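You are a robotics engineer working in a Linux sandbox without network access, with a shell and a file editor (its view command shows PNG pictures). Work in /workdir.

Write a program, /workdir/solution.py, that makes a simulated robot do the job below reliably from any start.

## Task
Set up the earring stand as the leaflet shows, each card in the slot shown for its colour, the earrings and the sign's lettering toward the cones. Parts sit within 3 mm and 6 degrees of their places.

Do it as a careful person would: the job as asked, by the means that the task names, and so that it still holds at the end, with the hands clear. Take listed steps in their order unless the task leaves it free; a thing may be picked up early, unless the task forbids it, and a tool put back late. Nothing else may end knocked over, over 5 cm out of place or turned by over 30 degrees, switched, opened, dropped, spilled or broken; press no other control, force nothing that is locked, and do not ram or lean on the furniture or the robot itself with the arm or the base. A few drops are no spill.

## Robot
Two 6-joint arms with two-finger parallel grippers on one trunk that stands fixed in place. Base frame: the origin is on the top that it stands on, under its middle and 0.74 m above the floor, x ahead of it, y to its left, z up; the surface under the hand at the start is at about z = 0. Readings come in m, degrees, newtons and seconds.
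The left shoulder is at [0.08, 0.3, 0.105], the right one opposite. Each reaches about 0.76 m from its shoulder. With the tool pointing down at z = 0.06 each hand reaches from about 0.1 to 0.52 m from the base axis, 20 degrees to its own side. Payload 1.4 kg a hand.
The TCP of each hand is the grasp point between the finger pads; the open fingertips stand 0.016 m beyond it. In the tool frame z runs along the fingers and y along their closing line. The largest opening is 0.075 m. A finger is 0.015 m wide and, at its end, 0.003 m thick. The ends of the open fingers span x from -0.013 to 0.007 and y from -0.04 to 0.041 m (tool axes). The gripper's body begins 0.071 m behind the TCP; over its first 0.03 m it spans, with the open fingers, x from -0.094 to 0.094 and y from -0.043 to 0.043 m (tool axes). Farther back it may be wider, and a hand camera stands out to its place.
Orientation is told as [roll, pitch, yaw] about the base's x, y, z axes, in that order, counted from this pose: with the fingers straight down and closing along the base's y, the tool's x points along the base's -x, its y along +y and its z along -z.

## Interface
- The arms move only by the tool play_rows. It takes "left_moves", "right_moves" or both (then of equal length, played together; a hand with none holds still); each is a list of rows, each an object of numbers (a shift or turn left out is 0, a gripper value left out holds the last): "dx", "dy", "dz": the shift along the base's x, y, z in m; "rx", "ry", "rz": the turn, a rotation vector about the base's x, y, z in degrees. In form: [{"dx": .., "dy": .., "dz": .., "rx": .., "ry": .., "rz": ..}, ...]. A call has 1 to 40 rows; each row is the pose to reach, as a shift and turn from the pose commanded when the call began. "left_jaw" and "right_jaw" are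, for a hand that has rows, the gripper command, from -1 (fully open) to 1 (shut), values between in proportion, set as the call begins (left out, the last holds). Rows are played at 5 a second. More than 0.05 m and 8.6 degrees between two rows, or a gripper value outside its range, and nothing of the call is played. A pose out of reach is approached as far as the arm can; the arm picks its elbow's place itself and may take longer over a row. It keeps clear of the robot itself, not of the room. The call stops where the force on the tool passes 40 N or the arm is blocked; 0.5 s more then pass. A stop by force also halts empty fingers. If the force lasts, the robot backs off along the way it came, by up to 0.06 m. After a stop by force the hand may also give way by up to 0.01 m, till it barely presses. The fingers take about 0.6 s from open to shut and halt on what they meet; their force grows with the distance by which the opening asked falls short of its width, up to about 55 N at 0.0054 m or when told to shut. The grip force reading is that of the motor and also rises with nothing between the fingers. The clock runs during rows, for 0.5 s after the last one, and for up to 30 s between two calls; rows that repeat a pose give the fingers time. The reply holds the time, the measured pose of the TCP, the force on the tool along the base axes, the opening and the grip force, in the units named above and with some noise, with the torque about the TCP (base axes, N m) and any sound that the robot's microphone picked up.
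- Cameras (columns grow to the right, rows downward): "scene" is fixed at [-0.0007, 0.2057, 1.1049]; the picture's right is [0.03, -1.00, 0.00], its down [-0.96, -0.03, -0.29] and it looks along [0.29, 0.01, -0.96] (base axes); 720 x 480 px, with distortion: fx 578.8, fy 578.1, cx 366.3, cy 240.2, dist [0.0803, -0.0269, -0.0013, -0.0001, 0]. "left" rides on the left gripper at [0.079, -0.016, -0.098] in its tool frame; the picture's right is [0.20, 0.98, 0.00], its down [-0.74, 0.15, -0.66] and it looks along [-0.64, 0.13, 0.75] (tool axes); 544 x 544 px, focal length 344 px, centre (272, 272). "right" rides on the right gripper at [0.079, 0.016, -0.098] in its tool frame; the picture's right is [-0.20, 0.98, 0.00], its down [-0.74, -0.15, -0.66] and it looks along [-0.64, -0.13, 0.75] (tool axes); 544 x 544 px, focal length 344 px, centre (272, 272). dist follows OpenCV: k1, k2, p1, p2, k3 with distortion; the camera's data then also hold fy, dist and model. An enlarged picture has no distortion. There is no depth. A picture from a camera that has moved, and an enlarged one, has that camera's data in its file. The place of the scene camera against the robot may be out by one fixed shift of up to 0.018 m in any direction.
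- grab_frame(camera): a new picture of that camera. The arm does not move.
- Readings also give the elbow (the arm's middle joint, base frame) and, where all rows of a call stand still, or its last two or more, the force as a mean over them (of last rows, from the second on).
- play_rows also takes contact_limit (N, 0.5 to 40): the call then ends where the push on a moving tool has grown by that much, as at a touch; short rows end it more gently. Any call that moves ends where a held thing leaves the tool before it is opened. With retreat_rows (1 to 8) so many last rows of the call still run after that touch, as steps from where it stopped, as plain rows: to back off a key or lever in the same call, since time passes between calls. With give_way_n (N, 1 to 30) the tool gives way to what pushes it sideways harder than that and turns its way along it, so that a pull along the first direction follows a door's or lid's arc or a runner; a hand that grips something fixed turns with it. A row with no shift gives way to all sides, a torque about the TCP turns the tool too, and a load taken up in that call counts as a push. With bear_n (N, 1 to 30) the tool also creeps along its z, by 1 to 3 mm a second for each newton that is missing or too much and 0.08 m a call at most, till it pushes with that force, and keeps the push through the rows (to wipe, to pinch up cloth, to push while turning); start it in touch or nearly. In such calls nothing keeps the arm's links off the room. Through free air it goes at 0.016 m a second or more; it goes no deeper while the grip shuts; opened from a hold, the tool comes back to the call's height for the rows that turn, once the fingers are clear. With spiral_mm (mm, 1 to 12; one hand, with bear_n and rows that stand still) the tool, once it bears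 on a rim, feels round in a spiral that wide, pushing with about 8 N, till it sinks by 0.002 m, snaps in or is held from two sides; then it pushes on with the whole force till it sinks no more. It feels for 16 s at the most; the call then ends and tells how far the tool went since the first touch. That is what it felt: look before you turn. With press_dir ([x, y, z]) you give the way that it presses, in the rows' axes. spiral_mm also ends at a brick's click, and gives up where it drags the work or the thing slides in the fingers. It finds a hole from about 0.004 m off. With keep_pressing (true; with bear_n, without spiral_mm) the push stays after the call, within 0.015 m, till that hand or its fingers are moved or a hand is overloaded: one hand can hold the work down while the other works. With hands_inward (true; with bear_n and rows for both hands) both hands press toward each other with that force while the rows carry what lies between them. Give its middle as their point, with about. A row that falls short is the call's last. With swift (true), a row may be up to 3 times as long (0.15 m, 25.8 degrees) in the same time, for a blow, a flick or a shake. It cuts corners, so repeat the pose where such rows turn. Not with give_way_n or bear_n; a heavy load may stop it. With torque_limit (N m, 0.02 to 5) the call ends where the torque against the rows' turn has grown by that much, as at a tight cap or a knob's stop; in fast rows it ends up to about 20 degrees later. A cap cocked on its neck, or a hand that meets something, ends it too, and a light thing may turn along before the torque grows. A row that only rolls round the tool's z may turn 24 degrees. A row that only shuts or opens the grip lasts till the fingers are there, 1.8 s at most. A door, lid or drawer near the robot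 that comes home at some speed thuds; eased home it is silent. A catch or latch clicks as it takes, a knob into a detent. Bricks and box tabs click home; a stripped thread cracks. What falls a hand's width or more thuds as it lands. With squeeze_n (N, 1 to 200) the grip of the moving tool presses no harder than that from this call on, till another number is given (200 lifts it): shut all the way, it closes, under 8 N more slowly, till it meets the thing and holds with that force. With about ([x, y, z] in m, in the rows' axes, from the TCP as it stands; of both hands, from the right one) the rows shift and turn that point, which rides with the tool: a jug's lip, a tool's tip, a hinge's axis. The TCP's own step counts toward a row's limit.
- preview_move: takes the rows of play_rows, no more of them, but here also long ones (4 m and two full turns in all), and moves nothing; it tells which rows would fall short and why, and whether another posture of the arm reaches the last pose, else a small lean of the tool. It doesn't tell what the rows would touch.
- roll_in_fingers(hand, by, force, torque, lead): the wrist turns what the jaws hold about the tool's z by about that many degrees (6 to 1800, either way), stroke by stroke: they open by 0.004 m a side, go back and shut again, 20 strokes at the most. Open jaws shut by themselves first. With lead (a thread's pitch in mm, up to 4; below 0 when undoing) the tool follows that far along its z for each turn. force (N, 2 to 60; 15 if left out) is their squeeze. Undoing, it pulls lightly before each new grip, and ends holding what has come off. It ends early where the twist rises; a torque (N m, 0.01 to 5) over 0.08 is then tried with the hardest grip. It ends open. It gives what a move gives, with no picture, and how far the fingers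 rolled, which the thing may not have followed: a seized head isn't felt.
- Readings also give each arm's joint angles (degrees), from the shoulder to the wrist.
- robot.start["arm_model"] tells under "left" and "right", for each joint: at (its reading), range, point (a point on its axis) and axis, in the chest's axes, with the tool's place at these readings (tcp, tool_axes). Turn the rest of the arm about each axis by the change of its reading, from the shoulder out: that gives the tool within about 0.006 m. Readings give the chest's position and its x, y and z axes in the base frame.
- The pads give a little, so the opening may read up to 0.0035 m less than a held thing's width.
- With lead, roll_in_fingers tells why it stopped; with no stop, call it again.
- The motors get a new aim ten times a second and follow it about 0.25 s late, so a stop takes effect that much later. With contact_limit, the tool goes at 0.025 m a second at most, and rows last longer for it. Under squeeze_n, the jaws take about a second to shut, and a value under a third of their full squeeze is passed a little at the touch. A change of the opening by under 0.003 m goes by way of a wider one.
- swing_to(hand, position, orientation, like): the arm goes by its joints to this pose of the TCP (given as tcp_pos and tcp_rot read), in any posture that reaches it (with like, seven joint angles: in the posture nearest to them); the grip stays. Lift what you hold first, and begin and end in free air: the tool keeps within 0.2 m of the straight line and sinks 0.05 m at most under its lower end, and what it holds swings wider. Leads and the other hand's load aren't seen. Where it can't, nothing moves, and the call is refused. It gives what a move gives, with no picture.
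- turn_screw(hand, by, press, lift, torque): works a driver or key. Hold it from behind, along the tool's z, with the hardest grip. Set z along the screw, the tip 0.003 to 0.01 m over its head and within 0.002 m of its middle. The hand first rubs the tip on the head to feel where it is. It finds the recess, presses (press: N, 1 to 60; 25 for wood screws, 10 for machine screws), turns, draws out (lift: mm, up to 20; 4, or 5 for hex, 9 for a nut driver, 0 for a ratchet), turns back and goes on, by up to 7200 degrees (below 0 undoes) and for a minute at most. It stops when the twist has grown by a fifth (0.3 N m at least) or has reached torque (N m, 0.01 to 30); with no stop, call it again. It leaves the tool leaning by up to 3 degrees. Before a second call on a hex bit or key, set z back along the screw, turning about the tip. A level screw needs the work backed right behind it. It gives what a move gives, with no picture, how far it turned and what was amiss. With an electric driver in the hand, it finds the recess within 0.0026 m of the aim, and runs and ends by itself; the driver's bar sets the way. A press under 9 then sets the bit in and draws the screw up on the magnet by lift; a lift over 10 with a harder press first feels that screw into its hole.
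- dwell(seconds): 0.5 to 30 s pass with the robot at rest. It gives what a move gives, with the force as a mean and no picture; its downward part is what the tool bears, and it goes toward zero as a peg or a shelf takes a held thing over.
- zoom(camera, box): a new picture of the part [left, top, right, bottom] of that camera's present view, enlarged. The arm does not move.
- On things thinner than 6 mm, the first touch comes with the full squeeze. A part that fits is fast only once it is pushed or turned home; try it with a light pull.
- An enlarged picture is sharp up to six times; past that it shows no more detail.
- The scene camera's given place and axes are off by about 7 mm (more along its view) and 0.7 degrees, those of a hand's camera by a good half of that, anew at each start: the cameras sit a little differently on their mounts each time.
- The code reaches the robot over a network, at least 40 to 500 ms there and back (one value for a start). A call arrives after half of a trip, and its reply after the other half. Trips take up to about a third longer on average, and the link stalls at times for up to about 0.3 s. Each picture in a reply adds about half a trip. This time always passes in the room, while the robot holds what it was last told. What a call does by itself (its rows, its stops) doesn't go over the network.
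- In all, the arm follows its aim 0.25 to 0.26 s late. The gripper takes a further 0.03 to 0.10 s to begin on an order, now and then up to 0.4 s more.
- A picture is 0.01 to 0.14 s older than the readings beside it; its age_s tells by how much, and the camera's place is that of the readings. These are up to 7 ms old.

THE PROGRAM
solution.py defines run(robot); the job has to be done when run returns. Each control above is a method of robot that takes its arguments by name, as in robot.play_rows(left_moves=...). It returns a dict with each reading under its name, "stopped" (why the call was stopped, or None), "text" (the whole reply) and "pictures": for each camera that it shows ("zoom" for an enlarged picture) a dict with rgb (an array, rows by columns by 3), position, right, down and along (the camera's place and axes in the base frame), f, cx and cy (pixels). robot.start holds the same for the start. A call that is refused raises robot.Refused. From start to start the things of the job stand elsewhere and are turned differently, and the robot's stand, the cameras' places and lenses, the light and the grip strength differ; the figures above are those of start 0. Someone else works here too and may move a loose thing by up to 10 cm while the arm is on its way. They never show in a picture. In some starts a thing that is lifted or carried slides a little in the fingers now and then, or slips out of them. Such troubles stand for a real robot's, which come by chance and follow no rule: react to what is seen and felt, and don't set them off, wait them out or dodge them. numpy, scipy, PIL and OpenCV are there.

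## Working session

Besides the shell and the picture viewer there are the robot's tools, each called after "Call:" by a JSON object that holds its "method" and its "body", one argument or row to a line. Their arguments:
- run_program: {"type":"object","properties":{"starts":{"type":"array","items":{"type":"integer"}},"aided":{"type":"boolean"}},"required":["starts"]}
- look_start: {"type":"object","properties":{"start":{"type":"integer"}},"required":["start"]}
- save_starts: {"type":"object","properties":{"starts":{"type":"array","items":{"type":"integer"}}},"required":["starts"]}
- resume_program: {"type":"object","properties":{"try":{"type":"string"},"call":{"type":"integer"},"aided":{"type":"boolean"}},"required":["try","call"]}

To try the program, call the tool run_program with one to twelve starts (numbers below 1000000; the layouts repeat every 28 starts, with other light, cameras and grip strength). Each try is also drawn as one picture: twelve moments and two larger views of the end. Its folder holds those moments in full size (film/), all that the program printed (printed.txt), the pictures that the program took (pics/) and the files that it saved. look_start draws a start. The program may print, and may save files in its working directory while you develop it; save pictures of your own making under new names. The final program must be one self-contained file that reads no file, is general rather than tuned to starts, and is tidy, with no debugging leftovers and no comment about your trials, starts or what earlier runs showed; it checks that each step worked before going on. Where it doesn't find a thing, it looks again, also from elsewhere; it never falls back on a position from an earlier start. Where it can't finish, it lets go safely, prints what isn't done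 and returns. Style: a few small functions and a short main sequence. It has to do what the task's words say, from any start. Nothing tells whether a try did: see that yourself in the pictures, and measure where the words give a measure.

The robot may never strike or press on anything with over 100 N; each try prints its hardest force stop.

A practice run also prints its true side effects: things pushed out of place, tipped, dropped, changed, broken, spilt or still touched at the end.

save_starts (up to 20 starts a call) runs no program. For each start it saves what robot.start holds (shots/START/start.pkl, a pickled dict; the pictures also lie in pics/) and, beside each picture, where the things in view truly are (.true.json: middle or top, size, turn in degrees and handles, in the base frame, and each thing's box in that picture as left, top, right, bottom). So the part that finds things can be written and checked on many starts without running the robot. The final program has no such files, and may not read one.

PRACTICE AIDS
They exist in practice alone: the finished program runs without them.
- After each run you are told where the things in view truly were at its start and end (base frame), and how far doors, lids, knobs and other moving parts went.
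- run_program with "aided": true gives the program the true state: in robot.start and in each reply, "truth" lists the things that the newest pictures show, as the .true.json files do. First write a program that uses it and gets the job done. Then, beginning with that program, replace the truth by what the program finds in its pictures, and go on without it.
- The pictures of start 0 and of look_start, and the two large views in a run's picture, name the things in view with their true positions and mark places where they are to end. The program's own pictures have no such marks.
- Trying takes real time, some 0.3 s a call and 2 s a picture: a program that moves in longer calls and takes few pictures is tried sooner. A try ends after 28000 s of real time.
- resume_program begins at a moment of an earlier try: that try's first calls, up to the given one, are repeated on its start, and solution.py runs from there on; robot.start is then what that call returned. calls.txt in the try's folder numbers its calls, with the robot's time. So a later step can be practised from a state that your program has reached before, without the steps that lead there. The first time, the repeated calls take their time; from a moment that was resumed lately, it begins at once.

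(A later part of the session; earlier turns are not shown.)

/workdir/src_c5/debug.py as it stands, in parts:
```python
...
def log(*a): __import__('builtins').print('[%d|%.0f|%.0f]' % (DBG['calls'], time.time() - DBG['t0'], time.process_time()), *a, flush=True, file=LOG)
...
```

Call:
{"method": "run_program", "body": {
  "starts": [41,42,43,45,51,39,53,34,40,33]
}}

```text
start 41: the program ran to its end; ended at 580 s after 81 calls; force stops 0; side effects: none; picture: runs/018_start41/film.png
truly, at the start (base frame, m): slate plinth middle [0.304, 0.24, 0.018], turned -90.0 degrees; stepped side middle [0.451, 0.635, 0.112], turned 1.0 degrees; slotted rail middle [0.607, 0.607, 0.013], turned 82.0 degrees; ring cone middle [0.137, 0.17, 0.027], turned 31.0 degrees; stepped side middle [0.454, 0.491, 0.112], turned 1.0 degrees; slotted rail middle [0.154, 0.462, 0.019], turned -160.0 degrees; ring cone middle [0.438, 0.101, 0.027], turned 31.0 degrees; red display card middle [0.408, -0.088, 0.044], turned -90.0 degrees; white display card middle [0.328, -0.144, 0.044], turned -90.0 degrees; green display card middle [0.408, 0.024, 0.044], turned -90.0 degrees; pink display card middle [0.328, -0.032, 0.044], turned -90.0 degrees; yellow display card middle [0.328, -0.088, 0.044], turned -90.0 degrees; blue display card middle [0.408, -0.144, 0.044], turned -90.0 degrees; orange display card middle [0.328, 0.024, 0.044], turned -90.0 degrees; black display card middle [0.408, -0.032, 0.044], turned -90.0 degrees; earring sign middle [0.383, 0.559, 0.033], turned -89.0 degrees
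truly, at the end (base frame, m): slate plinth middle [0.304, 0.24, 0.018], turned -90.0 degrees; stepped side middle [0.451, 0.635, 0.112], turned 1.0 degrees; slotted rail middle [0.607, 0.607, 0.013], turned 82.0 degrees; ring cone middle [0.137, 0.17, 0.027], turned 31.0 degrees; stepped side middle [0.454, 0.491, 0.112], turned 1.0 degrees; slotted rail middle [0.154, 0.462, 0.019], turned -160.0 degrees; ring cone middle [0.438, 0.101, 0.027], turned 31.0 degrees; red display card middle [0.408, -0.088, 0.044], turned -90.0 degrees; white display card middle [0.328, -0.144, 0.044], turned -90.0 degrees; green display card middle [0.408, 0.024, 0.044], turned -90.0 degrees; pink display card middle [0.328, -0.032, 0.044], turned -90.0 degrees; yellow display card middle [0.328, -0.088, 0.044], turned -90.0 degrees; blue display card middle [0.408, -0.144, 0.044], turned -90.0 degrees; orange display card middle [0.328, 0.024, 0.044], turned -90.0 degrees; black display card middle [0.408, -0.032, 0.044], turned -90.0 degrees; earring sign middle [0.383, 0.559, 0.033], turned -89.0 degrees
Looking elsewhere: the goal is out of reach
Looking elsewhere: the goal is out of reach
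Looking elsewhere: no free way was found
Looking elsewhere: the goal is out of reach
Looking elsewhere: no free way was found
Looking elsewhere: the goal is out of reach
Looking elsewhere: the goal is out of reach
Looking elsewhere: the goal is out of reach
Giving up: not found: leaflet
Not done: side, side, rail, rail, cone, cone, sign, yellow card, blue card, orange card, black card, red card, white card, green card, pink card

start 42: the program ran to its end; ended at 1313 s after 188 calls; force stops 0; side effects: show rail1 is still touched; picture: runs/018_start42/film.png
truly, at the start (base frame, m): slate plinth middle [0.319, 0.054, 0.018], turned -90.0 degrees; stepped side middle [0.447, 0.43, 0.112], turned 0.0 degrees; slotted rail middle [0.238, 0.4, 0.022], turned -84.0 degrees; ring cone middle [0.16, -0.152, 0.027], turned 93.0 degrees; stepped side middle [0.447, 0.286, 0.112], turned 0.0 degrees; slotted rail middle [0.148, 0.296, 0.013], turned 86.0 degrees; ring cone middle [0.516, -0.186, 0.01], turned -111.0 degrees; red display card middle [0.408, -0.288, 0.044], turned -90.0 degrees; white display card middle [0.328, -0.344, 0.044], turned -90.0 degrees; green display card middle [0.408, -0.176, 0.044], turned -90.0 degrees; pink display card middle [0.328, -0.232, 0.044], turned -90.0 degrees; yellow display card middle [0.328, -0.288, 0.044], turned -90.0 degrees; blue display card middle [0.408, -0.344, 0.044], turned -90.0 degrees; orange display card middle [0.328, -0.176, 0.044], turned -90.0 degrees; black display card middle [0.408, -0.232, 0.044], turned -90.0 degrees; earring sign middle [0.377, 0.355, 0.033], turned -90.0 degrees
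truly, at the end (base frame, m): slate plinth middle [0.319, 0.054, 0.018], turned -90.0 degrees; stepped side middle [0.341, 0.174, 0.107], turned -90.0 degrees; slotted rail middle [0.303, 0.054, 0.06], turned 90.0 degrees; ring cone middle [0.16, -0.152, 0.027], turned 93.0 degrees; stepped side middle [0.342, -0.066, 0.107], turned -90.0 degrees; slotted rail middle [0.209, 0.398, 0.365], turned 170.0 degrees; ring cone middle [0.516, -0.186, 0.01], turned -111.0 degrees; red display card middle [0.408, -0.288, 0.044], turned -90.0 degrees; white display card middle [0.328, -0.344, 0.044], turned -90.0 degrees; green display card middle [0.408, -0.176, 0.044], turned -90.0 degrees; pink display card middle [0.328, -0.232, 0.044], turned -90.0 degrees; yellow display card middle [0.328, -0.288, 0.044], turned -90.0 degrees; blue display card middle [0.408, -0.344, 0.044], turned -90.0 degrees; orange display card middle [0.328, -0.176, 0.044], turned -90.0 degrees; black display card middle [0.408, -0.232, 0.044], turned -90.0 degrees; earring sign middle [0.377, 0.355, 0.033], turned -90.0 degrees
Trying again: the left arm was stopped: out of reach
Trying again: no free way was found
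Trying again: no free way was found
Trying again: no free way was found
Trying again: no free way was found
Trying again: no free way was found
Trying again: no free way was found
Trying again: no free way was found
Trying again: no free way was found
Trying again: no free way was found
Trying again: no free way was found
Trying again: no free way was found
Trying again: no free way was found
Trying again: no free way was found
Giving up: a step couldn't be finished
Not done: rail, cone, cone, sign, yellow card, blue card, orange card, black card, red card, white card, green card, pink card

start 43: the program ran to its end; ended at 836 s after 66 calls; force stops 0; side effects: none; picture: runs/018_start43/film.png
truly, at the start (base frame, m): slate plinth middle [0.306, 0.082, 0.018], turned 10.0 degrees; stepped side middle [0.464, 0.457, 0.112], turned -6.0 degrees; slotted rail middle [0.315, 0.506, 0.022], turned -98.0 degrees; ring cone middle [0.547, -0.156, 0.011], turned 110.0 degrees; stepped side middle [0.451, 0.314, 0.112], turned -6.0 degrees; slotted rail middle [0.252, 0.402, 0.022], turned -96.0 degrees; red display card middle [0.408, -0.238, 0.044], turned -90.0 degrees; white display card middle [0.328, -0.294, 0.044], turned -90.0 degrees; green display card middle [0.408, -0.126, 0.044], turned -90.0 degrees; pink display card middle [0.328, -0.182, 0.044], turned -90.0 degrees; yellow display card middle [0.328, -0.238, 0.044], turned -90.0 degrees; blue display card middle [0.408, -0.294, 0.044], turned -90.0 degrees; orange display card middle [0.328, -0.126, 0.044], turned -90.0 degrees; black display card middle [0.408, -0.182, 0.044], turned -90.0 degrees; earring sign middle [0.387, 0.389, 0.033], turned -96.0 degrees; card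 board middle [0.339, -0.21, 0.012], turned -90.0 degrees
truly, at the end (base frame, m): slate plinth middle [0.306, 0.082, 0.018], turned 10.0 degrees; stepped side middle [0.464, 0.457, 0.112], turned -6.0 degrees; slotted rail middle [0.315, 0.506, 0.022], turned -98.0 degrees; ring cone middle [0.547, -0.156, 0.011], turned 110.0 degrees; stepped side middle [0.451, 0.314, 0.112], turned -6.0 degrees; slotted rail middle [0.252, 0.402, 0.022], turned -96.0 degrees; red display card middle [0.408, -0.238, 0.044], turned -90.0 degrees; white display card middle [0.328, -0.294, 0.044], turned -90.0 degrees; green display card middle [0.408, -0.126, 0.044], turned -90.0 degrees; pink display card middle [0.328, -0.182, 0.044], turned -90.0 degrees; yellow display card middle [0.328, -0.238, 0.044], turned -90.0 degrees; blue display card middle [0.408, -0.294, 0.044], turned -90.0 degrees; orange display card middle [0.328, -0.126, 0.044], turned -90.0 degrees; black display card middle [0.408, -0.182, 0.044], turned -90.0 degrees; earring sign middle [0.387, 0.389, 0.033], turned -96.0 degrees; card board middle [0.339, -0.21, 0.012], turned -90.0 degrees
Looking elsewhere: the goal is out of reach
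Looking elsewhere: no free way was found
Looking elsewhere: no free way was found
Looking elsewhere: the goal is out of reach
Looking elsewhere: the goal is out of reach
Looking elsewhere: no free way was found
Looking elsewhere: the goal is out of reach
Looking elsewhere: no free way was found
Looking elsewhere: no free way was found
Looking elsewhere: no free way was found
Looking elsewhere: no free way was found
Looking elsewhere: no free way was found
Looking elsewhere: no free way was found
Looking elsewhere: the goal is out of reach
Looking elsewhere: the goal is out of reach
Giving up: not found: leaflet
Not done: side, side, rail, rail, cone, cone, sign, yellow card, blue card, orange card, black card, red card, white card, green card, pink card

start 45: the program ran to its end; ended at 1056 s after 383 calls; force stops 0; side effects: none; picture: runs/018_start45/film.png
truly, at the start (base frame, m): slate plinth middle [0.284, 0.203, 0.018], turned 173.0 degrees; stepped side middle [0.447, 0.63, 0.112], turned 0.0 degrees; slotted rail middle [0.309, 0.555, 0.022], turned -90.0 degrees; ring cone middle [0.598, -0.172, 0.027], turned -12.0 degrees; stepped side middle [0.447, 0.486, 0.112], turned 0.0 degrees; slotted rail middle [0.142, 0.546, 0.019], turned -161.0 degrees; ring cone middle [0.144, -0.053, 0.027], turned 158.0 degrees; red display card middle [0.408, -0.088, 0.044], turned -90.0 degrees; white display card middle [0.328, -0.144, 0.044], turned -90.0 degrees; green display card middle [0.408, 0.024, 0.044], turned -90.0 degrees; pink display card middle [0.328, -0.032, 0.044], turned -90.0 degrees; yellow display card middle [0.328, -0.088, 0.044], turned -90.0 degrees; blue display card middle [0.408, -0.144, 0.044], turned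 -90.0 degrees; orange display card middle [0.328, 0.024, 0.044], turned -90.0 degrees; black display card middle [0.408, -0.032, 0.044], turned -90.0 degrees; earring sign middle [0.377, 0.555, 0.033], turned -90.0 degrees
truly, at the end (base frame, m): slate plinth middle [0.284, 0.203, 0.018], turned 173.0 degrees; stepped side middle [0.162, 0.196, 0.107], turned 173.0 degrees; slotted rail middle [0.28, 0.171, 0.11], turned 173.0 degrees; ring cone middle [0.598, -0.172, 0.027], turned -12.0 degrees; stepped side middle [0.4, 0.165, 0.107], turned 173.0 degrees; slotted rail middle [0.286, 0.218, 0.06], turned 173.0 degrees; ring cone middle [0.144, -0.053, 0.027], turned 158.0 degrees; red display card middle [0.369, 0.213, 0.093], turned 173.0 degrees; white display card middle [0.328, -0.144, 0.044], turned -90.0 degrees; green display card middle [0.408, 0.024, 0.044], turned -90.0 degrees; pink display card middle [0.328, -0.032, 0.044], turned -90.0 degrees; yellow display card middle [0.365, 0.166, 0.143], turned 173.0 degrees; blue display card middle [0.308, 0.168, 0.143], turned 173.0 degrees; orange display card middle [0.253, 0.179, 0.143], turned 173.0 degrees; black display card middle [0.198, 0.188, 0.143], turned 173.0 degrees; earring sign middle [0.377, 0.555, 0.033], turned -90.0 degrees
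fit(view, thing, [*guesses, *hunt(view, thing)]), thing) for thing in sorts]
                                               ~~~~^^^^^^^^^^^^^
  File "solution.py", line 712, in hunt
    k, ways = rng.choice(k, 20000, p=odds / odds.sum()), rng.integers(len(thing.rests), size=20000)
                                                         ~~~~~~~~~~~~^^^^^^^^^^^^^^^^^^^^^^^^^^^^^^
  File "numpy/random/_generator.pyx", line 677, in numpy.random._generator.Generator.integers
  File "numpy/random/_bounded_integers.pyx", line 1334, in numpy.random._bounded_integers._rand_int64
ValueError: high <= 0

start 51: the program ran to its end; ended at 347 s after 92 calls; force stops 0; side effects: show side1 is still touched; picture: runs/018_start51/film.png
truly, at the start (base frame, m): slate plinth middle [0.337, 0.138, 0.018], turned 146.0 degrees; stepped side middle [0.448, 0.541, 0.112], turned 1.0 degrees; slotted rail middle [0.326, 0.481, 0.022], turned -98.0 degrees; stepped side middle [0.45, 0.397, 0.112], turned 1.0 degrees; slotted rail middle [0.229, 0.495, 0.022], turned -99.0 degrees; ring cone middle [0.46, -0.328, 0.027], turned 150.0 degrees; red display card middle [0.408, -0.188, 0.044], turned -90.0 degrees; white display card middle [0.328, -0.244, 0.044], turned -90.0 degrees; green display card middle [0.408, -0.076, 0.044], turned -90.0 degrees; pink display card middle [0.328, -0.132, 0.044], turned -90.0 degrees; blue display card middle [0.408, -0.244, 0.044], turned -90.0 degrees; orange display card middle [0.328, -0.076, 0.044], turned -90.0 degrees; black display card middle [0.408, -0.132, 0.044], turned -90.0 degrees; earring sign middle [0.379, 0.465, 0.033], turned -89.0 degrees; card board middle [0.339, -0.16, 0.012], turned -90.0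 degrees; rail board middle [0.341, 0.464, 0.014], turned -89.0 degrees
truly, at the end (base frame, m): slate plinth middle [0.337, 0.138, 0.018], turned 146.0 degrees; stepped side middle [0.448, 0.541, 0.112], turned 1.0 degrees; slotted rail middle [0.326, 0.481, 0.022], turned -98.0 degrees; ring cone middle [0.58, -0.17, 0.027], turned -167.0 degrees; stepped side middle [0.226, 0.186, 0.144], turned 145.0 degrees; slotted rail middle [0.229, 0.495, 0.022], turned -99.0 degrees; ring cone middle [0.46, -0.328, 0.027], turned 150.0 degrees; red display card middle [0.408, -0.188, 0.044], turned -90.0 degrees; white display card middle [0.328, -0.244, 0.044], turned -90.0 degrees; green display card middle [0.408, -0.076, 0.044], turned -90.0 degrees; pink display card middle [0.328, -0.132, 0.044], turned -90.0 degrees; yellow display card middle [0.328, -0.188, 0.044], turned -90.0 degrees; blue display card middle [0.408, -0.244, 0.044], turned -90.0 degrees; orange display card middle [0.328, -0.076, 0.044], turned -90.0 degrees; black display card middle [0.408, -0.132, 0.044], turned -90.0 degrees; earring sign middle [0.379, 0.465, 0.033], turned -89.0 degrees
                      ~~~~~~~~~~~~~^^^^^^^^^^^^^^^^^^^^^^^^^^^^^^^^^^^^^^^^^^^^^^^^^^^^
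    u, s, vh = gufunc(a, signature=signature)
               ~~~~~~^^^^^^^^^^^^^^^^^^^^^^^^
    raise LinAlgError("SVD did not converge")
numpy.linalg.LinAlgError: SVD did not converge

start 39: the program ran to its end; ended at 577 s after 228 calls; force stops 0; side effects: none; picture: runs/018_start39/film.png
truly, at the start (base frame, m): slate plinth middle [0.29, 0.198, 0.018], turned -162.0 degrees; stepped side middle [0.412, 0.57, 0.112], turned -3.0 degrees; slotted rail middle [0.294, 0.615, 0.022], turned -95.0 degrees; ring cone middle [0.287, -0.284, 0.027], turned 88.0 degrees; stepped side middle [0.404, 0.427, 0.112], turned -3.0 degrees; slotted rail middle [0.046, 0.517, 0.013], turned -104.0 degrees; ring cone middle [0.173, 0.0, 0.036], turned 70.0 degrees; red display card middle [0.358, -0.138, 0.044], turned -90.0 degrees; white display card middle [0.278, -0.194, 0.044], turned -90.0 degrees; green display card middle [0.358, -0.026, 0.044], turned -90.0 degrees; pink display card middle [0.278, -0.082, 0.044], turned -90.0 degrees; yellow display card middle [0.278, -0.138, 0.044], turned -90.0 degrees; blue display card middle [0.358, -0.194, 0.044], turned -90.0 degrees; orange display card middle [0.278, -0.026, 0.044], turned -90.0 degrees; black display card middle [0.358, -0.082, 0.044], turned -90.0 degrees; earring sign middle [0.338, 0.499, 0.033], turned -93.0 degrees
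truly, at the end (base frame, m): slate plinth middle [0.29, 0.198, 0.018], turned -162.0 degrees; stepped side middle [0.182, 0.139, 0.107], turned -162.0 degrees; slotted rail middle [0.3, 0.166, 0.11], turned -162.0 degrees; ring cone middle [0.287, -0.284, 0.027], turned 88.0 degrees; stepped side middle [0.411, 0.212, 0.107], turned -162.0 degrees; slotted rail middle [0.285, 0.212, 0.06], turned -162.0 degrees; ring cone middle [0.173, 0.0, 0.036], turned 70.0 degrees; red display card middle [0.358, -0.138, 0.044], turned -90.0 degrees; white display card middle [0.278, -0.194, 0.044], turned -90.0 degrees; green display card middle [0.358, -0.026, 0.044], turned -90.0 degrees; pink display card middle [0.278, -0.082, 0.044], turned -90.0 degrees; yellow display card middle [0.378, 0.196, 0.143], turned -163.0 degrees; blue display card middle [0.325, 0.176, 0.143], turned -162.0 degrees; orange display card middle [0.278, -0.026, 0.044], turned -90.0 degrees; black display card middle [0.357, -0.082, 0.043], turned -90.0 degrees; earring sign middle [0.338, 0.499, 0.033], turned -93.0 degrees
fit(view, thing, [*guesses, *hunt(view, thing)]), thing) for thing in sorts]
                                               ~~~~^^^^^^^^^^^^^
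  File "solution.py", line 712, in hunt
    k, ways = rng.choice(k, 20000, p=odds / odds.sum()), rng.integers(len(thing.rests), size=20000)
                                                         ~~~~~~~~~~~~^^^^^^^^^^^^^^^^^^^^^^^^^^^^^^
  File "numpy/random/_generator.pyx", line 677, in numpy.random._generator.Generator.integers
  File "numpy/random/_bounded_integers.pyx", line 1334, in numpy.random._bounded_integers._rand_int64
ValueError: high <= 0

start 53: the program ran to its end; ended at 1299 s after 471 calls; force stops 0; side effects: none; picture: runs/018_start53/film.png
truly, at the start (base frame, m): slate plinth middle [0.348, 0.078, 0.018], turned 172.0 degrees; stepped side middle [0.447, 0.43, 0.112], turned 0.0 degrees; slotted rail middle [0.56, 0.427, 0.013], turned -89.0 degrees; ring cone middle [0.421, -0.09, 0.027], turned 35.0 degrees; stepped side middle [0.447, 0.286, 0.112], turned 0.0 degrees; slotted rail middle [0.315, 0.43, 0.022], turned 75.0 degrees; ring cone middle [0.215, -0.143, 0.036], turned 163.0 degrees; red display card middle [0.408, -0.288, 0.044], turned -90.0 degrees; white display card middle [0.328, -0.344, 0.044], turned -90.0 degrees; green display card middle [0.408, -0.176, 0.044], turned -90.0 degrees; pink display card middle [0.328, -0.232, 0.044], turned -90.0 degrees; yellow display card middle [0.328, -0.288, 0.044], turned -90.0 degrees; blue display card middle [0.408, -0.344, 0.044], turned -90.0 degrees; orange display card middle [0.328, -0.176, 0.044], turned -90.0 degrees; black display card middle [0.408, -0.232, 0.044], turned -90.0 degrees; earring sign middle [0.377, 0.355, 0.033], turned -90.0 degrees
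truly, at the end (base frame, m): slate plinth middle [0.348, 0.078, 0.018], turned 172.0 degrees; stepped side middle [0.226, 0.072, 0.107], turned 172.0 degrees; slotted rail middle [0.343, 0.046, 0.11], turned 172.0 degrees; ring cone middle [0.302, 0.151, 0.049], turned -74.0 degrees; stepped side middle [0.463, 0.038, 0.107], turned 172.0 degrees; slotted rail middle [0.35, 0.092, 0.06], turned -8.0 degrees; ring cone middle [0.412, 0.135, 0.049], turned 28.0 degrees; red display card middle [0.435, 0.087, 0.092], turned 172.0 degrees; white display card middle [0.379, 0.095, 0.092], turned 172.0 degrees; green display card middle [0.323, 0.103, 0.092], turned 172.0 degrees; pink display card middle [0.268, 0.105, 0.093], turned 172.0 degrees; yellow display card middle [0.426, 0.038, 0.143], turned 172.0 degrees; blue display card middle [0.371, 0.048, 0.143], turned 172.0 degrees; orange display card middle [0.315, 0.051, 0.143], turned 172.0 degrees; black display card middle [0.261, 0.064, 0.143], turned 172.0 degrees; earring sign middle [0.338, 0.007, 0.203], turned 172.0 degrees
Trying again: the goal is out of reach
The stand is set up.

start 34: the program ran to its end; ended at 874 s after 349 calls; force stops 0; side effects: none; picture: runs/018_start34/film.png
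truly, at the start (base frame, m): slate plinth middle [0.239, 0.047, 0.018], turned -175.0 degrees; stepped side middle [0.447, 0.43, 0.112], turned 0.0 degrees; slotted rail middle [0.309, 0.355, 0.022], turned -90.0 degrees; ring cone middle [0.456, -0.339, 0.036], turned 25.0 degrees; stepped side middle [0.447, 0.286, 0.112], turned 0.0 degrees; slotted rail middle [0.241, 0.355, 0.022], turned -90.0 degrees; ring cone middle [0.577, -0.22, 0.027], turned -103.0 degrees; red display card middle [0.408, -0.288, 0.044], turned -90.0 degrees; white display card middle [0.328, -0.344, 0.044], turned -90.0 degrees; green display card middle [0.408, -0.176, 0.044], turned -90.0 degrees; pink display card middle [0.328, -0.232, 0.044], turned -90.0 degrees; yellow display card middle [0.328, -0.288, 0.044], turned -90.0 degrees; blue display card middle [0.408, -0.344, 0.044], turned -90.0 degrees; orange display card middle [0.328, -0.176, 0.044], turned -90.0 degrees; black display card middle [0.408, -0.232, 0.044], turned -90.0 degrees; earring sign middle [0.377, 0.355, 0.033], turned -90.0 degrees
truly, at the end (base frame, m): slate plinth middle [0.239, 0.047, 0.018], turned -175.0 degrees; stepped side middle [0.122, 0.014, 0.107], turned -175.0 degrees; slotted rail middle [0.242, 0.015, 0.11], turned -175.0 degrees; ring cone middle [0.456, -0.339, 0.036], turned 25.0 degrees; stepped side middle [0.361, 0.036, 0.107], turned -175.0 degrees; slotted rail middle [0.237, 0.062, 0.06], turned -175.0 degrees; ring cone middle [0.577, -0.22, 0.027], turned -103.0 degrees; red display card middle [0.321, 0.075, 0.093], turned -175.0 degrees; white display card middle [0.265, 0.072, 0.092], turned -175.0 degrees; green display card middle [0.479, 0.08, 0.005], turned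 154.0 degrees; pink display card middle [0.328, -0.232, 0.044], turned -90.0 degrees; yellow display card middle [0.326, 0.028, 0.143], turned -175.0 degrees; blue display card middle [0.27, 0.023, 0.143], turned -175.0 degrees; orange display card middle [0.214, 0.017, 0.143], turned -175.0 degrees; black display card middle [0.159, 0.013, 0.143], turned -175.0 degrees; earring sign middle [0.377, 0.355, 0.033], turned -90.0 degrees
Trying again: the plinth isn't where it was
fit(view, thing, [*guesses, *hunt(view, thing)]), thing) for thing in sorts]
                                               ~~~~^^^^^^^^^^^^^
  File "solution.py", line 712, in hunt
    k, ways = rng.choice(k, 20000, p=odds / odds.sum()), rng.integers(len(thing.rests), size=20000)
                                                         ~~~~~~~~~~~~^^^^^^^^^^^^^^^^^^^^^^^^^^^^^^
  File "numpy/random/_generator.pyx", line 677, in numpy.random._generator.Generator.integers
  File "numpy/random/_bounded_integers.pyx", line 1334, in numpy.random._bounded_integers._rand_int64
ValueError: high <= 0

start 40: the program ran to its end; ended at 1089 s after 440 calls; force stops 0; side effects: none; picture: runs/018_start40/film.png
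truly, at the start (base frame, m): slate plinth middle [0.302, 0.131, 0.018], turned -93.0 degrees; stepped side middle [0.438, 0.518, 0.112], turned 1.0 degrees; slotted rail middle [0.301, 0.44, 0.022], turned -89.0 degrees; ring cone middle [0.14, 0.124, 0.027], turned -93.0 degrees; stepped side middle [0.441, 0.374, 0.112], turned 1.0 degrees; slotted rail middle [0.183, 0.488, 0.02], turned -63.0 degrees; ring cone middle [0.484, -0.063, 0.027], turned 59.0 degrees; red display card middle [0.408, -0.188, 0.044], turned -90.0 degrees; white display card middle [0.328, -0.244, 0.044], turned -90.0 degrees; green display card middle [0.408, -0.076, 0.044], turned -90.0 degrees; pink display card middle [0.328, -0.132, 0.044], turned -90.0 degrees; yellow display card middle [0.328, -0.188, 0.044], turned -90.0 degrees; blue display card middle [0.408, -0.244, 0.044], turned -90.0 degrees; orange display card middle [0.328, -0.076, 0.044], turned -90.0 degrees; black display card middle [0.408, -0.132, 0.044], turned -90.0 degrees; earring sign middle [0.369, 0.441, 0.033], turned -89.0 degrees
truly, at the end (base frame, m): slate plinth middle [0.302, 0.131, 0.018], turned -93.0 degrees; stepped side middle [0.332, 0.249, 0.107], turned -93.0 degrees; slotted rail middle [0.287, 0.132, 0.06], turned 87.0 degrees; ring cone middle [0.239, 0.191, 0.049], turned -157.0 degrees; stepped side middle [0.319, 0.01, 0.107], turned -93.0 degrees; slotted rail middle [0.335, 0.129, 0.11], turned 87.0 degrees; ring cone middle [0.233, 0.079, 0.049], turned -61.0 degrees; red display card middle [0.285, 0.216, 0.092], turned -93.0 degrees; white display card middle [0.283, 0.16, 0.093], turned -93.0 degrees; green display card middle [0.279, 0.104, 0.092], turned -93.0 degrees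; pink display card middle [0.276, 0.049, 0.092], turned -93.0 degrees; yellow display card middle [0.333, 0.214, 0.143], turned -93.0 degrees; blue display card middle [0.33, 0.157, 0.143], turned -93.0 degrees; orange display card middle [0.327, 0.101, 0.143], turned -93.0 degrees; black display card middle [0.324, 0.046, 0.143], turned -93.0 degrees; earring sign middle [0.373, 0.127, 0.203], turned -93.0 degrees
Trying again: the rail isn't where it was
The stand is set up.

start 33: the program ran to its end; ended at 1314 s after 560 calls; force stops 0; side effects: none; picture: runs/018_start33/film.png
truly, at the start (base frame, m): slate plinth middle [0.266, 0.14, 0.018], turned 6.0 degrees; stepped side middle [0.445, 0.527, 0.112], turned -4.0 degrees; slotted rail middle [0.412, 0.573, 0.022], turned -91.0 degrees; ring cone middle [0.467, 0.121, 0.027], turned -112.0 degrees; stepped side middle [0.436, 0.383, 0.112], turned -4.0 degrees; slotted rail middle [0.182, 0.512, 0.013], turned -95.0 degrees; ring cone middle [0.458, -0.335, 0.027], turned 166.0 degrees; red display card middle [0.408, -0.188, 0.044], turned -90.0 degrees; white display card middle [0.328, -0.244, 0.044], turned -90.0 degrees; green display card middle [0.408, -0.076, 0.044], turned -90.0 degrees; pink display card middle [0.328, -0.132, 0.044], turned -90.0 degrees; yellow display card middle [0.328, -0.188, 0.044], turned -90.0 degrees; blue display card middle [0.408, -0.244, 0.044], turned -90.0 degrees; black display card middle [0.408, -0.132, 0.044], turned -90.0 degrees; earring sign middle [0.37, 0.456, 0.033], turned -94.0 degrees; card board middle [0.339, -0.16, 0.012], turned -90.0 degrees
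truly, at the end (base frame, m): slate plinth middle [0.266, 0.14, 0.018], turned 6.0 degrees; stepped side middle [0.383, 0.177, 0.107], turned 6.0 degrees; slotted rail middle [0.262, 0.174, 0.11], turned -174.0 degrees; ring cone middle [0.328, 0.081, 0.049], turned -105.0 degrees; stepped side middle [0.144, 0.151, 0.107], turned 6.0 degrees; slotted rail middle [0.267, 0.126, 0.06], turned -174.0 degrees; ring cone middle [0.217, 0.069, 0.049], turned -155.0 degrees; red display card middle [0.185, 0.111, 0.092], turned 6.0 degrees; white display card middle [0.24, 0.117, 0.093], turned 6.0 degrees; green display card middle [0.295, 0.123, 0.092], turned 6.0 degrees; pink display card middle [0.351, 0.128, 0.092], turned 6.0 degrees; yellow display card middle [0.179, 0.158, 0.143], turned 6.0 degrees; blue display card middle [0.235, 0.164, 0.143], turned 6.0 degrees; orange display card middle [0.291, 0.17, 0.143], turned 6.0 degrees; black display card middle [0.346, 0.178, 0.143], turned 6.0 degrees; earring sign middle [0.258, 0.212, 0.203], turned 6.0 degrees
Trying again: the plinth isn't where it was
The stand is set up.
```

```bash
cd /workdir/runs; cat > /workdir/src/lg.sh <<'E'
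#!/bin/bash
# lg.sh run from to [width]
sed -n "$2,$3p" /workdir/runs/$1/log.txt | grep -v -E "^  File|^    [~^a-z]|^$|fric" | cut -c1-${4:-170} | sed 's/^\[\([0-9]*\)|[0-9]*|[0-9]*\]  */\1 /'
E
chmod +x ../src/lg.sh; ../src/lg.sh 018_start41 1 40 120; for s in 45 39 34 51 42; do echo == $s; grep -n -E "RECOVER|Trouble:|NoWay:" 018_start$s/log.txt | cut -c1-100 | head -5; wc -l < 018_start$s/log.txt; done
```

```text
1 l 9 follow err [ 0.5 -0.1 -0.2] F [2.1, 0.6, 1.1] op 75.0  
2 l 9 follow err [-0.4  1.   1.1] F [-0.5, 0.0, -1.2] op 75.0  
3 r 9 follow err [ 0.9  0.3 -0.2] F [1.3, 0.6, 0.4] op 75.4  
4 r 9 follow err [-1.2 -1.3  2.7] F [0.1, -0.6, -1.2] op 75.4  
5 r 17 follow err [-0.8  0.6 -1.4] F [-0.1, -0.1, 1.3] op 75.4  
6 ov1 scene  
6 fit plinth 0.90
6 fit part board 0.36
6 fit card board 0.58
6 fit leaflet 0.46
6 spotted plinth [277.  254.1  19.4] yaw -89 up 1.00
8 l 29 follow err [ 0.2  1.2 -0.1] F [-0.4, -0.6, 0.4] op 75.0  
9 ov2 left *plin95 
11 l 28 follow err [ 1.1 -0.8  0.3] F [0.0, -0.2, -1.3] op 75.0  
12 r 17 follow err [-0.7  0.5 -0.9] F [-0.1, -0.2, -1.2] op 75.4  
13 ov3 scene plin92 
13 fit part board 0.31
13 fit card board 0.63
13 fit leaflet 0.55
13 spotted card board [331.8 -32.2  12.9] yaw -90 up 1.00
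14 r 16 follow err [-0.8 -1.1 -1.8] F [-0.3, 0.6, 1.0] op 75.4  
15 ov4 right plin90 *card97 
17 r 33 follow err [-0.5 -0.3  1.2] F [0.2, -0.6, 0.7] op 75.4  
18 ov5 scene plin91 card72 
18 fit part board 0.39
18 fit leaflet 0.31
18 spotted
19 l 18 follow err [ 0.  -0.5 -2.3] F [0.0, 0.9, -0.8] op 75.0  
20 ov6 left plin100 card97 
20 fit part board 0.34
20 fit leaflet 0.00
20 spotted
21 l 21 follow err [-0.  -0.7  1.3] F [0.2, -1.0, 1.0] op 75.0  
22 ov7 scene plin91 card74 
22 fit part board 0.45
22 fit leaflet 0.36
22 spotted
23 l 9 follow err [-0.3 -0.9 -0.4] F [0.5, -1.6, -0.4] op 75.0  
24 r 23 follow err [ 0.3  0.8 -2.3] F [0.4, -0.1, 2.2] op 75.4  
25 ov8 scene plin94 card70 
== 45
454:[373|2048|243] RECOVER white card ack (most recent call last):
471:<run_path>.NoWay: the goal is blocked
500:<run_path>.NoWay: the goal is blocked
538
== 39
275:[222|1269|161] RECOVER black card Traceback (most recent call last):
284:<run_path>.Trouble: the black card isn't in the hand
301:<run_path>.Trouble: the black card isn't in the hand
339
== 34
138:[99|688|111] RECOVER side  call last):
155:<run_path>.Trouble: the plinth isn't where it was
442:[340|1892|249] RECOVER green card t) for joint in path.T]))
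452:<run_path>.Trouble: the right arm was stopped: stopped in row 18 (right hand): the held thing le
490:<run_path>.Trouble: the right arm was stopped: stopped in row 18 (right hand): the held thing le
528
== 51
183
== 42
189:[146|943|134] RECOVER rail on.py", line 1262, in follow
200:<run_path>.Trouble: the left arm was stopped: out of reach
207:[149|1431|368] RECOVER rail Traceback (most recent call last):
219:<run_path>.NoWay: no free way was found
226:[152|1935|615] RECOVER rail Traceback (most recent call last):
494
```

```bash
cd /workdir/runs; ../src/lg.sh 018_start45 440 505 150; echo; ../src/lg.sh 018_start39 262 305 150; echo; ../src/lg.sh 018_start34 425 470 330 | cut -c1-330 | tail -14
```

```text
363 ov113 scene *plin95 card99 part82 side94 rail100 rail88 sign100 yell59 blue94 oran93 blac11 gree100 pink90 rel [-3.1 -0.6 17.6 -0.2  
364 l 1 glide err [ 0.1 -0.2  0.3] F [0.6, 0.4, 0.7] op 47.2 rel [-0.2  0.  16.5 -0.2  0.1  0. ] 
365 l 10 rub err [ 0.5 -0.1  1.8] F [0.7, 0.1, -0.5] op 47.2 rel [-0.5  0.9  5.7  0.1  0.3 -0.1] 
366 l 5 rub err [1.1 0.6 2.1] F [1.0, -0.4, 1.2] op 47.2 rel [-1.1 -0.5 -0.3  0.1  0.2 -0.1] 
367 ov114 left plin92 card100 side80 rail95 rail100 cone100 yell100 oran100 *red 90 rel [-0.9  0.5 -0.1  0.2  0.2 -0.2]
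368 jaws l 74.0 -> 74.3 0.2
369 l 7 follow err [1.1 0.7 1.2] F [0.1, 0.5, -0.5] op 74.3 rel [-0.5 -0.6 -0.3  0.  -0.1  0. ] 
370 ov115 left plin64 card86 side71 rail93 rail94 cone79 yell100 blue100 *red 84 rel [-0.  -0.5 -0.2  1.7 -0.   0. ]
370 ROUTE white card ['left', 'right', 'left'] 17.1
370 TAKE white card left at [-16.   0.  62.] z [ 0.5  0.  -0.9] x [-0.9  0.  -0.5]
371 jaws l 27.5 -> 27.5 0.1
372 l 23 follow err [ 1.3  2.  -0.3] F [-0.1, 0.9, -0.4] op 27.5  
373 ov116 left card95 *whit91 pink97 
373 RECOVER white card ack (most recent call last):
                 ~~~~~~~~~^^^^^^^^^^^^^^^^^^
<run_path>.NoWay: the goal is blocked
374 jaws l 74.0 -> 74.7 0.1
375 l 2 follow err [ 0.4  1.  -2.7] F [-0.1, -1.0, 0.3] op 74.7  
376 jaws r 53.7 -> 53.8 0.1
378 l 35 follow err [ 1.3 -1.5  0.6] F [0.3, 0.9, 0.1] op 74.7  
379 ov117 scene *plin89 card95 part83 side89 side96 rail96 rail88 sign97 yell84 blue92 oran100 blac80 red 91 whit88 gree89 pink92 
380 r 13 follow err [-0.1 -1.   0.2] F [0.3, -0.7, -0.3] op 53.8  
381 ov118 right card94 cone64 *whit100 
381 inspected white card True [ 329.7 -141.    43.9] yaw -89 up 1.00
382 r 13 follow err [-0.9 -0.7  0.8] F [0.6, 1.6, 1.0] op 53.8  
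383 ov119 scene plin96 card97 side72 side97 rail90 yell70 blue93 oran100 blac16 gree93 pink87 
383 Traceback (most recent call last):
                 ~~~~~~~~~^^^^^^^^^^^^^^^^^^
<run_path>.NoWay: the goal is blocked
During handling of the above exception, another exception occurred:
Traceback (most recent call last):

214 ov76 right plin100 side86 rail66 rail71 yell44 *blue98 rel [-0.3 -0.3 -0.5 -1.8  0.   0. ]
214 ROUTE orange card ['right'] 13.8
214 ROUTE black card ['right'] 5.2
214 TAKE black card right at [ 0.  0. 62.] z [-0.7  0.  -0.7] x [ 0.7 -0.  -0.7]
215 jaws r 27.5 -> 27.6 0.0
216 r 22 follow err [-1.  -0.6  0.4] F [0.6, 0.9, 1.5] op 27.6  
217 ov77 right plin76 card84 side97 side90 rail78 rail94 cone87 yell100 oran87 gree100 *blac90 
218 r 8 follow err [0.4 0.5 1.7] F [-0.6, -0.6, 0.9] op 27.6  
219 r 1 glide err [ 0.1 -0.2  0.4] F [-0.4, 0.3, 0.8] op 27.6  
220 jaws r 0.0 -> 0.3 59.2
221 r 4 glide err [ 1.2 -0.3 -0.8] F [-1.7, -0.4, -1.6] op 0.3  
222 ov78 right plin67 card95 side83 side81 rail72 rail100 oran100 gree78 *blac42 
222 RECOVER black card Traceback (most recent call last):
<run_path>.Trouble: the black card isn't in the hand
223 jaws l 75.0 -> 73.8 0.0
224 jaws r 27.5 -> 27.8 0.0
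225 r 3 follow err [0.7 0.4 0.3] F [0.4, 0.4, -0.8] op 27.8  
226 r 20 follow err [ 0.2 -0.2  1.2] F [1.0, 0.6, 1.4] op 27.8  
227 ov79 scene *plin97 card99 part100 side100 side94 rail93 rail97 cone85 sign98 yell93 blue100 oran42 gree100 
228 ov80 scene plin100 card85 side95 side93 rail93 rail94 cone74 cone86 yell87 blue100 oran64 gree93 
228 Traceback (most recent call last):
<run_path>.Trouble: the black card isn't in the hand
During handling of the above exception, another exception occurred:
Traceback (most recent call last):

340 RECOVER green card t) for joint in path.T]))
         ~~~~~~^^^^^^^^^^^^^^^^^^^^^^^^^^^^
<run_path>.Trouble: the right arm was stopped: stopped in row 18 (right hand): the held thing left the tool; the commanded pose is now the measured one
341 jaws l 35.0 -> 34.8 0.0
342 ov122 right plin100 part77 side87 rail53 rail70 sign83 yell66 red 100 *gree4 
343 jaws r 27.5 -> 28.1 0.1
344 r 31 follow err [ 0.  -0.2  5.6] F [0.8, -0.5, 0.2] op 28.1  
345 ov123 scene *plin71 card98 part98 side91 side89 rail83 rail89 sign94 yell78 blue64 oran91 blac11 red 64 whit46 pink92 
346 l 23 follow err [-0.8  0.2 -1.2] F [-1.3, 1.6, -0.7] op 34.8  
347 ov124 left *plin78 card13 side94 side81 rail86 rail86 yell34 blue10 oran91 blac91 
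347 inspected plinth True [235.4  51.6  19.4] yaw -174 up 1.00
348 l 20 follow err [-0.6  1.9  0.2] F [-0.2, -0.1, 0.5] op 34.8  
349 ov125 scene plin73 card99 part99 side84 side98 rail85 rail95 sign98 yell82 blue19 oran93 blac25 red 64 whit28 
349 Traceback (most recent call last):
```

```bash
cd /workdir/runs; ../src/lg.sh 018_start42 178 206 330; tail -42 018_start51/log.txt | cut -c1-130 | grep -v -E "^    [~^ ]" | head -32; grep -E "ov[0-9]+ |leaflet" 018_start41/log.txt | cut -d']' -f2 | tr -s ' ' | tr '\n' ';' | cut -c1-1800
```

```text
136 TAKE rail left at [-80.   0.  21.] z [ 0.5  0.  -0.9] x [ 0.9 -0.   0.5]
137 jaws l 40.0 -> 39.7 0.0
139 l 43 follow err [0.3 0.9 0.4] F [0.0, 0.5, 1.4] op 39.7  
140 ov53 left part32 *rail98 
141 l 8 follow err [-0.8  0.1  0.5] F [0.6, -0.1, 0.4] op 39.7  
142 ov54 left part100 *rail73 
143 jaws l 0.0 -> 22.1 41.0
144 l 3 glide err [ 1.   3.2 -3.9] F [-0.5, -1.0, -0.4] op 22.1  
145 ov55 left part100 *rail85 
146 l 44 follow err [-263.   284.9   93.6] F [-0.3, 0.1, 0.4] op 22.1   left hand out of reach, approached as far as the arm can: row 26 (row 26: the arm can't take that pose from this posture; short by 0.013 m and 1.0 degrees)
146 RECOVER rail on.py", line 1262, in follow
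         ~~~~~~^^^^^^^^^^^^^^^^^^^^^^^^^^^^
<run_path>.Trouble: the left arm was stopped: out of reach
147 ov56 left *rail84 
148 jaws r 75.0 -> 75.3 0.1
149 ov57 scene *plin88 card99 part100 side100 side93 rail87 cone49 sign100 yell14 oran100 blac100 red 93 gree100 pink93 
149 PRINT Trying again: the left arm was stopped: out of reach
149 ROUTE rail ['left', 'right'] 9.3
    try: _run(robot)
  File "solution.py", line 1856, in run
    carry_out(bench, step)
  File "solution.py", line 1844, in carry_out
    mount(bench, *choose(bench, open_options(bench, step)))
  File "solution.py", line 1812, in mount
    set_down(bench, part, *ending)
  File "solution.py", line 1754, in set_down
    insert(bench, part, seat, turn)
  File "solution.py", line 1883, in g
    r = f(*a, **k)
  File "solution.py", line 1718, in insert
    look()
  File "solution.py", line 1700, in look
    expect(bench, scene_view(bench, part.middle(), 0.17), bench.plinth)
  File "solution.py", line 1596, in expect
    match = observe(bench, view, *things)
  File "solution.py", line 1883, in g
    r = f(*a, **k)
  File "solution.py", line 1360, in observe
    match = align(view, known) if known else {}
  File "solution.py", line 615, in align
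    mix = coarse_fit(view, scene, things, edges, root) if search else np.zeros(root.shape[1])
  File "solution.py", line 562, in coarse_fit
    _, spread, modes = np.linalg.svd(slopes / np.sqrt(len(slopes)), full_matrices=False)
    u, s, vh = gufunc(a, signature=signature)
    raise LinAlgError("SVD did not converge")
numpy.linalg.LinAlgError: SVD did not converge

 ov1 scene ; fit leaflet 0.46; ov2 left *plin95 ; ov3 scene plin92 ; fit leaflet 0.55; ov4 right plin90 *card97 ; ov5 scene plin91 card72 ; fit leaflet 0.31; ov6 left plin100 card97 ; fit leaflet 0.00; ov7 scene plin91 card74 ; fit leaflet 0.36; ov8 scene plin94 card70 ; fit leaflet 0.29; ov9 scene plin93 card73 ; fit leaflet 0.00; ov10 left plin78 ; fit leaflet 0.40; ov11 left plin100 *part97 ; ov12 right card76 ; fit leaflet 0.00; ov13 scene plin87 card73 part70 ; fit leaflet 0.12; ov14 scene plin86 card75 part70 ; fit leaflet 0.33; ov15 scene plin88 card74 part77 ; fit leaflet 0.30; ov16 scene plin88 card75 part70 ; fit leaflet 0.22; ov17 left plin100 part78 ; fit leaflet 0.58; ov18 scene plin88 card73 part70 ; fit leaflet 0.29; ov19 right card56 ; fit leaflet 0.00; ov20 scene plin89 card70 part73 ; fit leaflet 0.31; ov21 scene plin89 card71 part70 ; fit leaflet 0.17; ov22 scene plin89 card70 part70 ; fit leaflet 0.32; ov23 right plin96 part85 ; fit leaflet 0.00; ov24 scene plin89 card73 part70 ; fit leaflet 0.31; ov25 right card19 ; fit leaflet 0.00; ov26 scene plin88 card65 part82 ; fit leaflet 0.30; ov27 scene plin88 card72 part83 ; fit leaflet 0.34; ov28 left card96 ; fit leaflet 0.00; ov29 scene plin87 card69 part73 ; fit leaflet 0.24; ov30 left card97 ; fit leaflet 0.00; ov31 left plin92 part99 ; fit leaflet 0.00; ov32 scene plin90 card73 part77 ; fit leaflet 0.34; ov33 scene plin90 card73 part74 ; fit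 leaflet 0.30; ov34 scene plin89 card72 part77 ; fit leaflet 0.36; ov35 scene plin91 card72 part74 ; fit leaflet 0.27; ov36 scene plin90 card72 part77 ; fit leaflet 0.28; ov37 scene plin91 card72 part74 ; fit leaflet 0.39; ov38 scene plin91 card72 part73 ; fit leaflet 0.23; ov39 left plin41 part48 ; fit leaflet 0.24; ov40 scene plin88 card71 part83 ; fit leaflet 0
```

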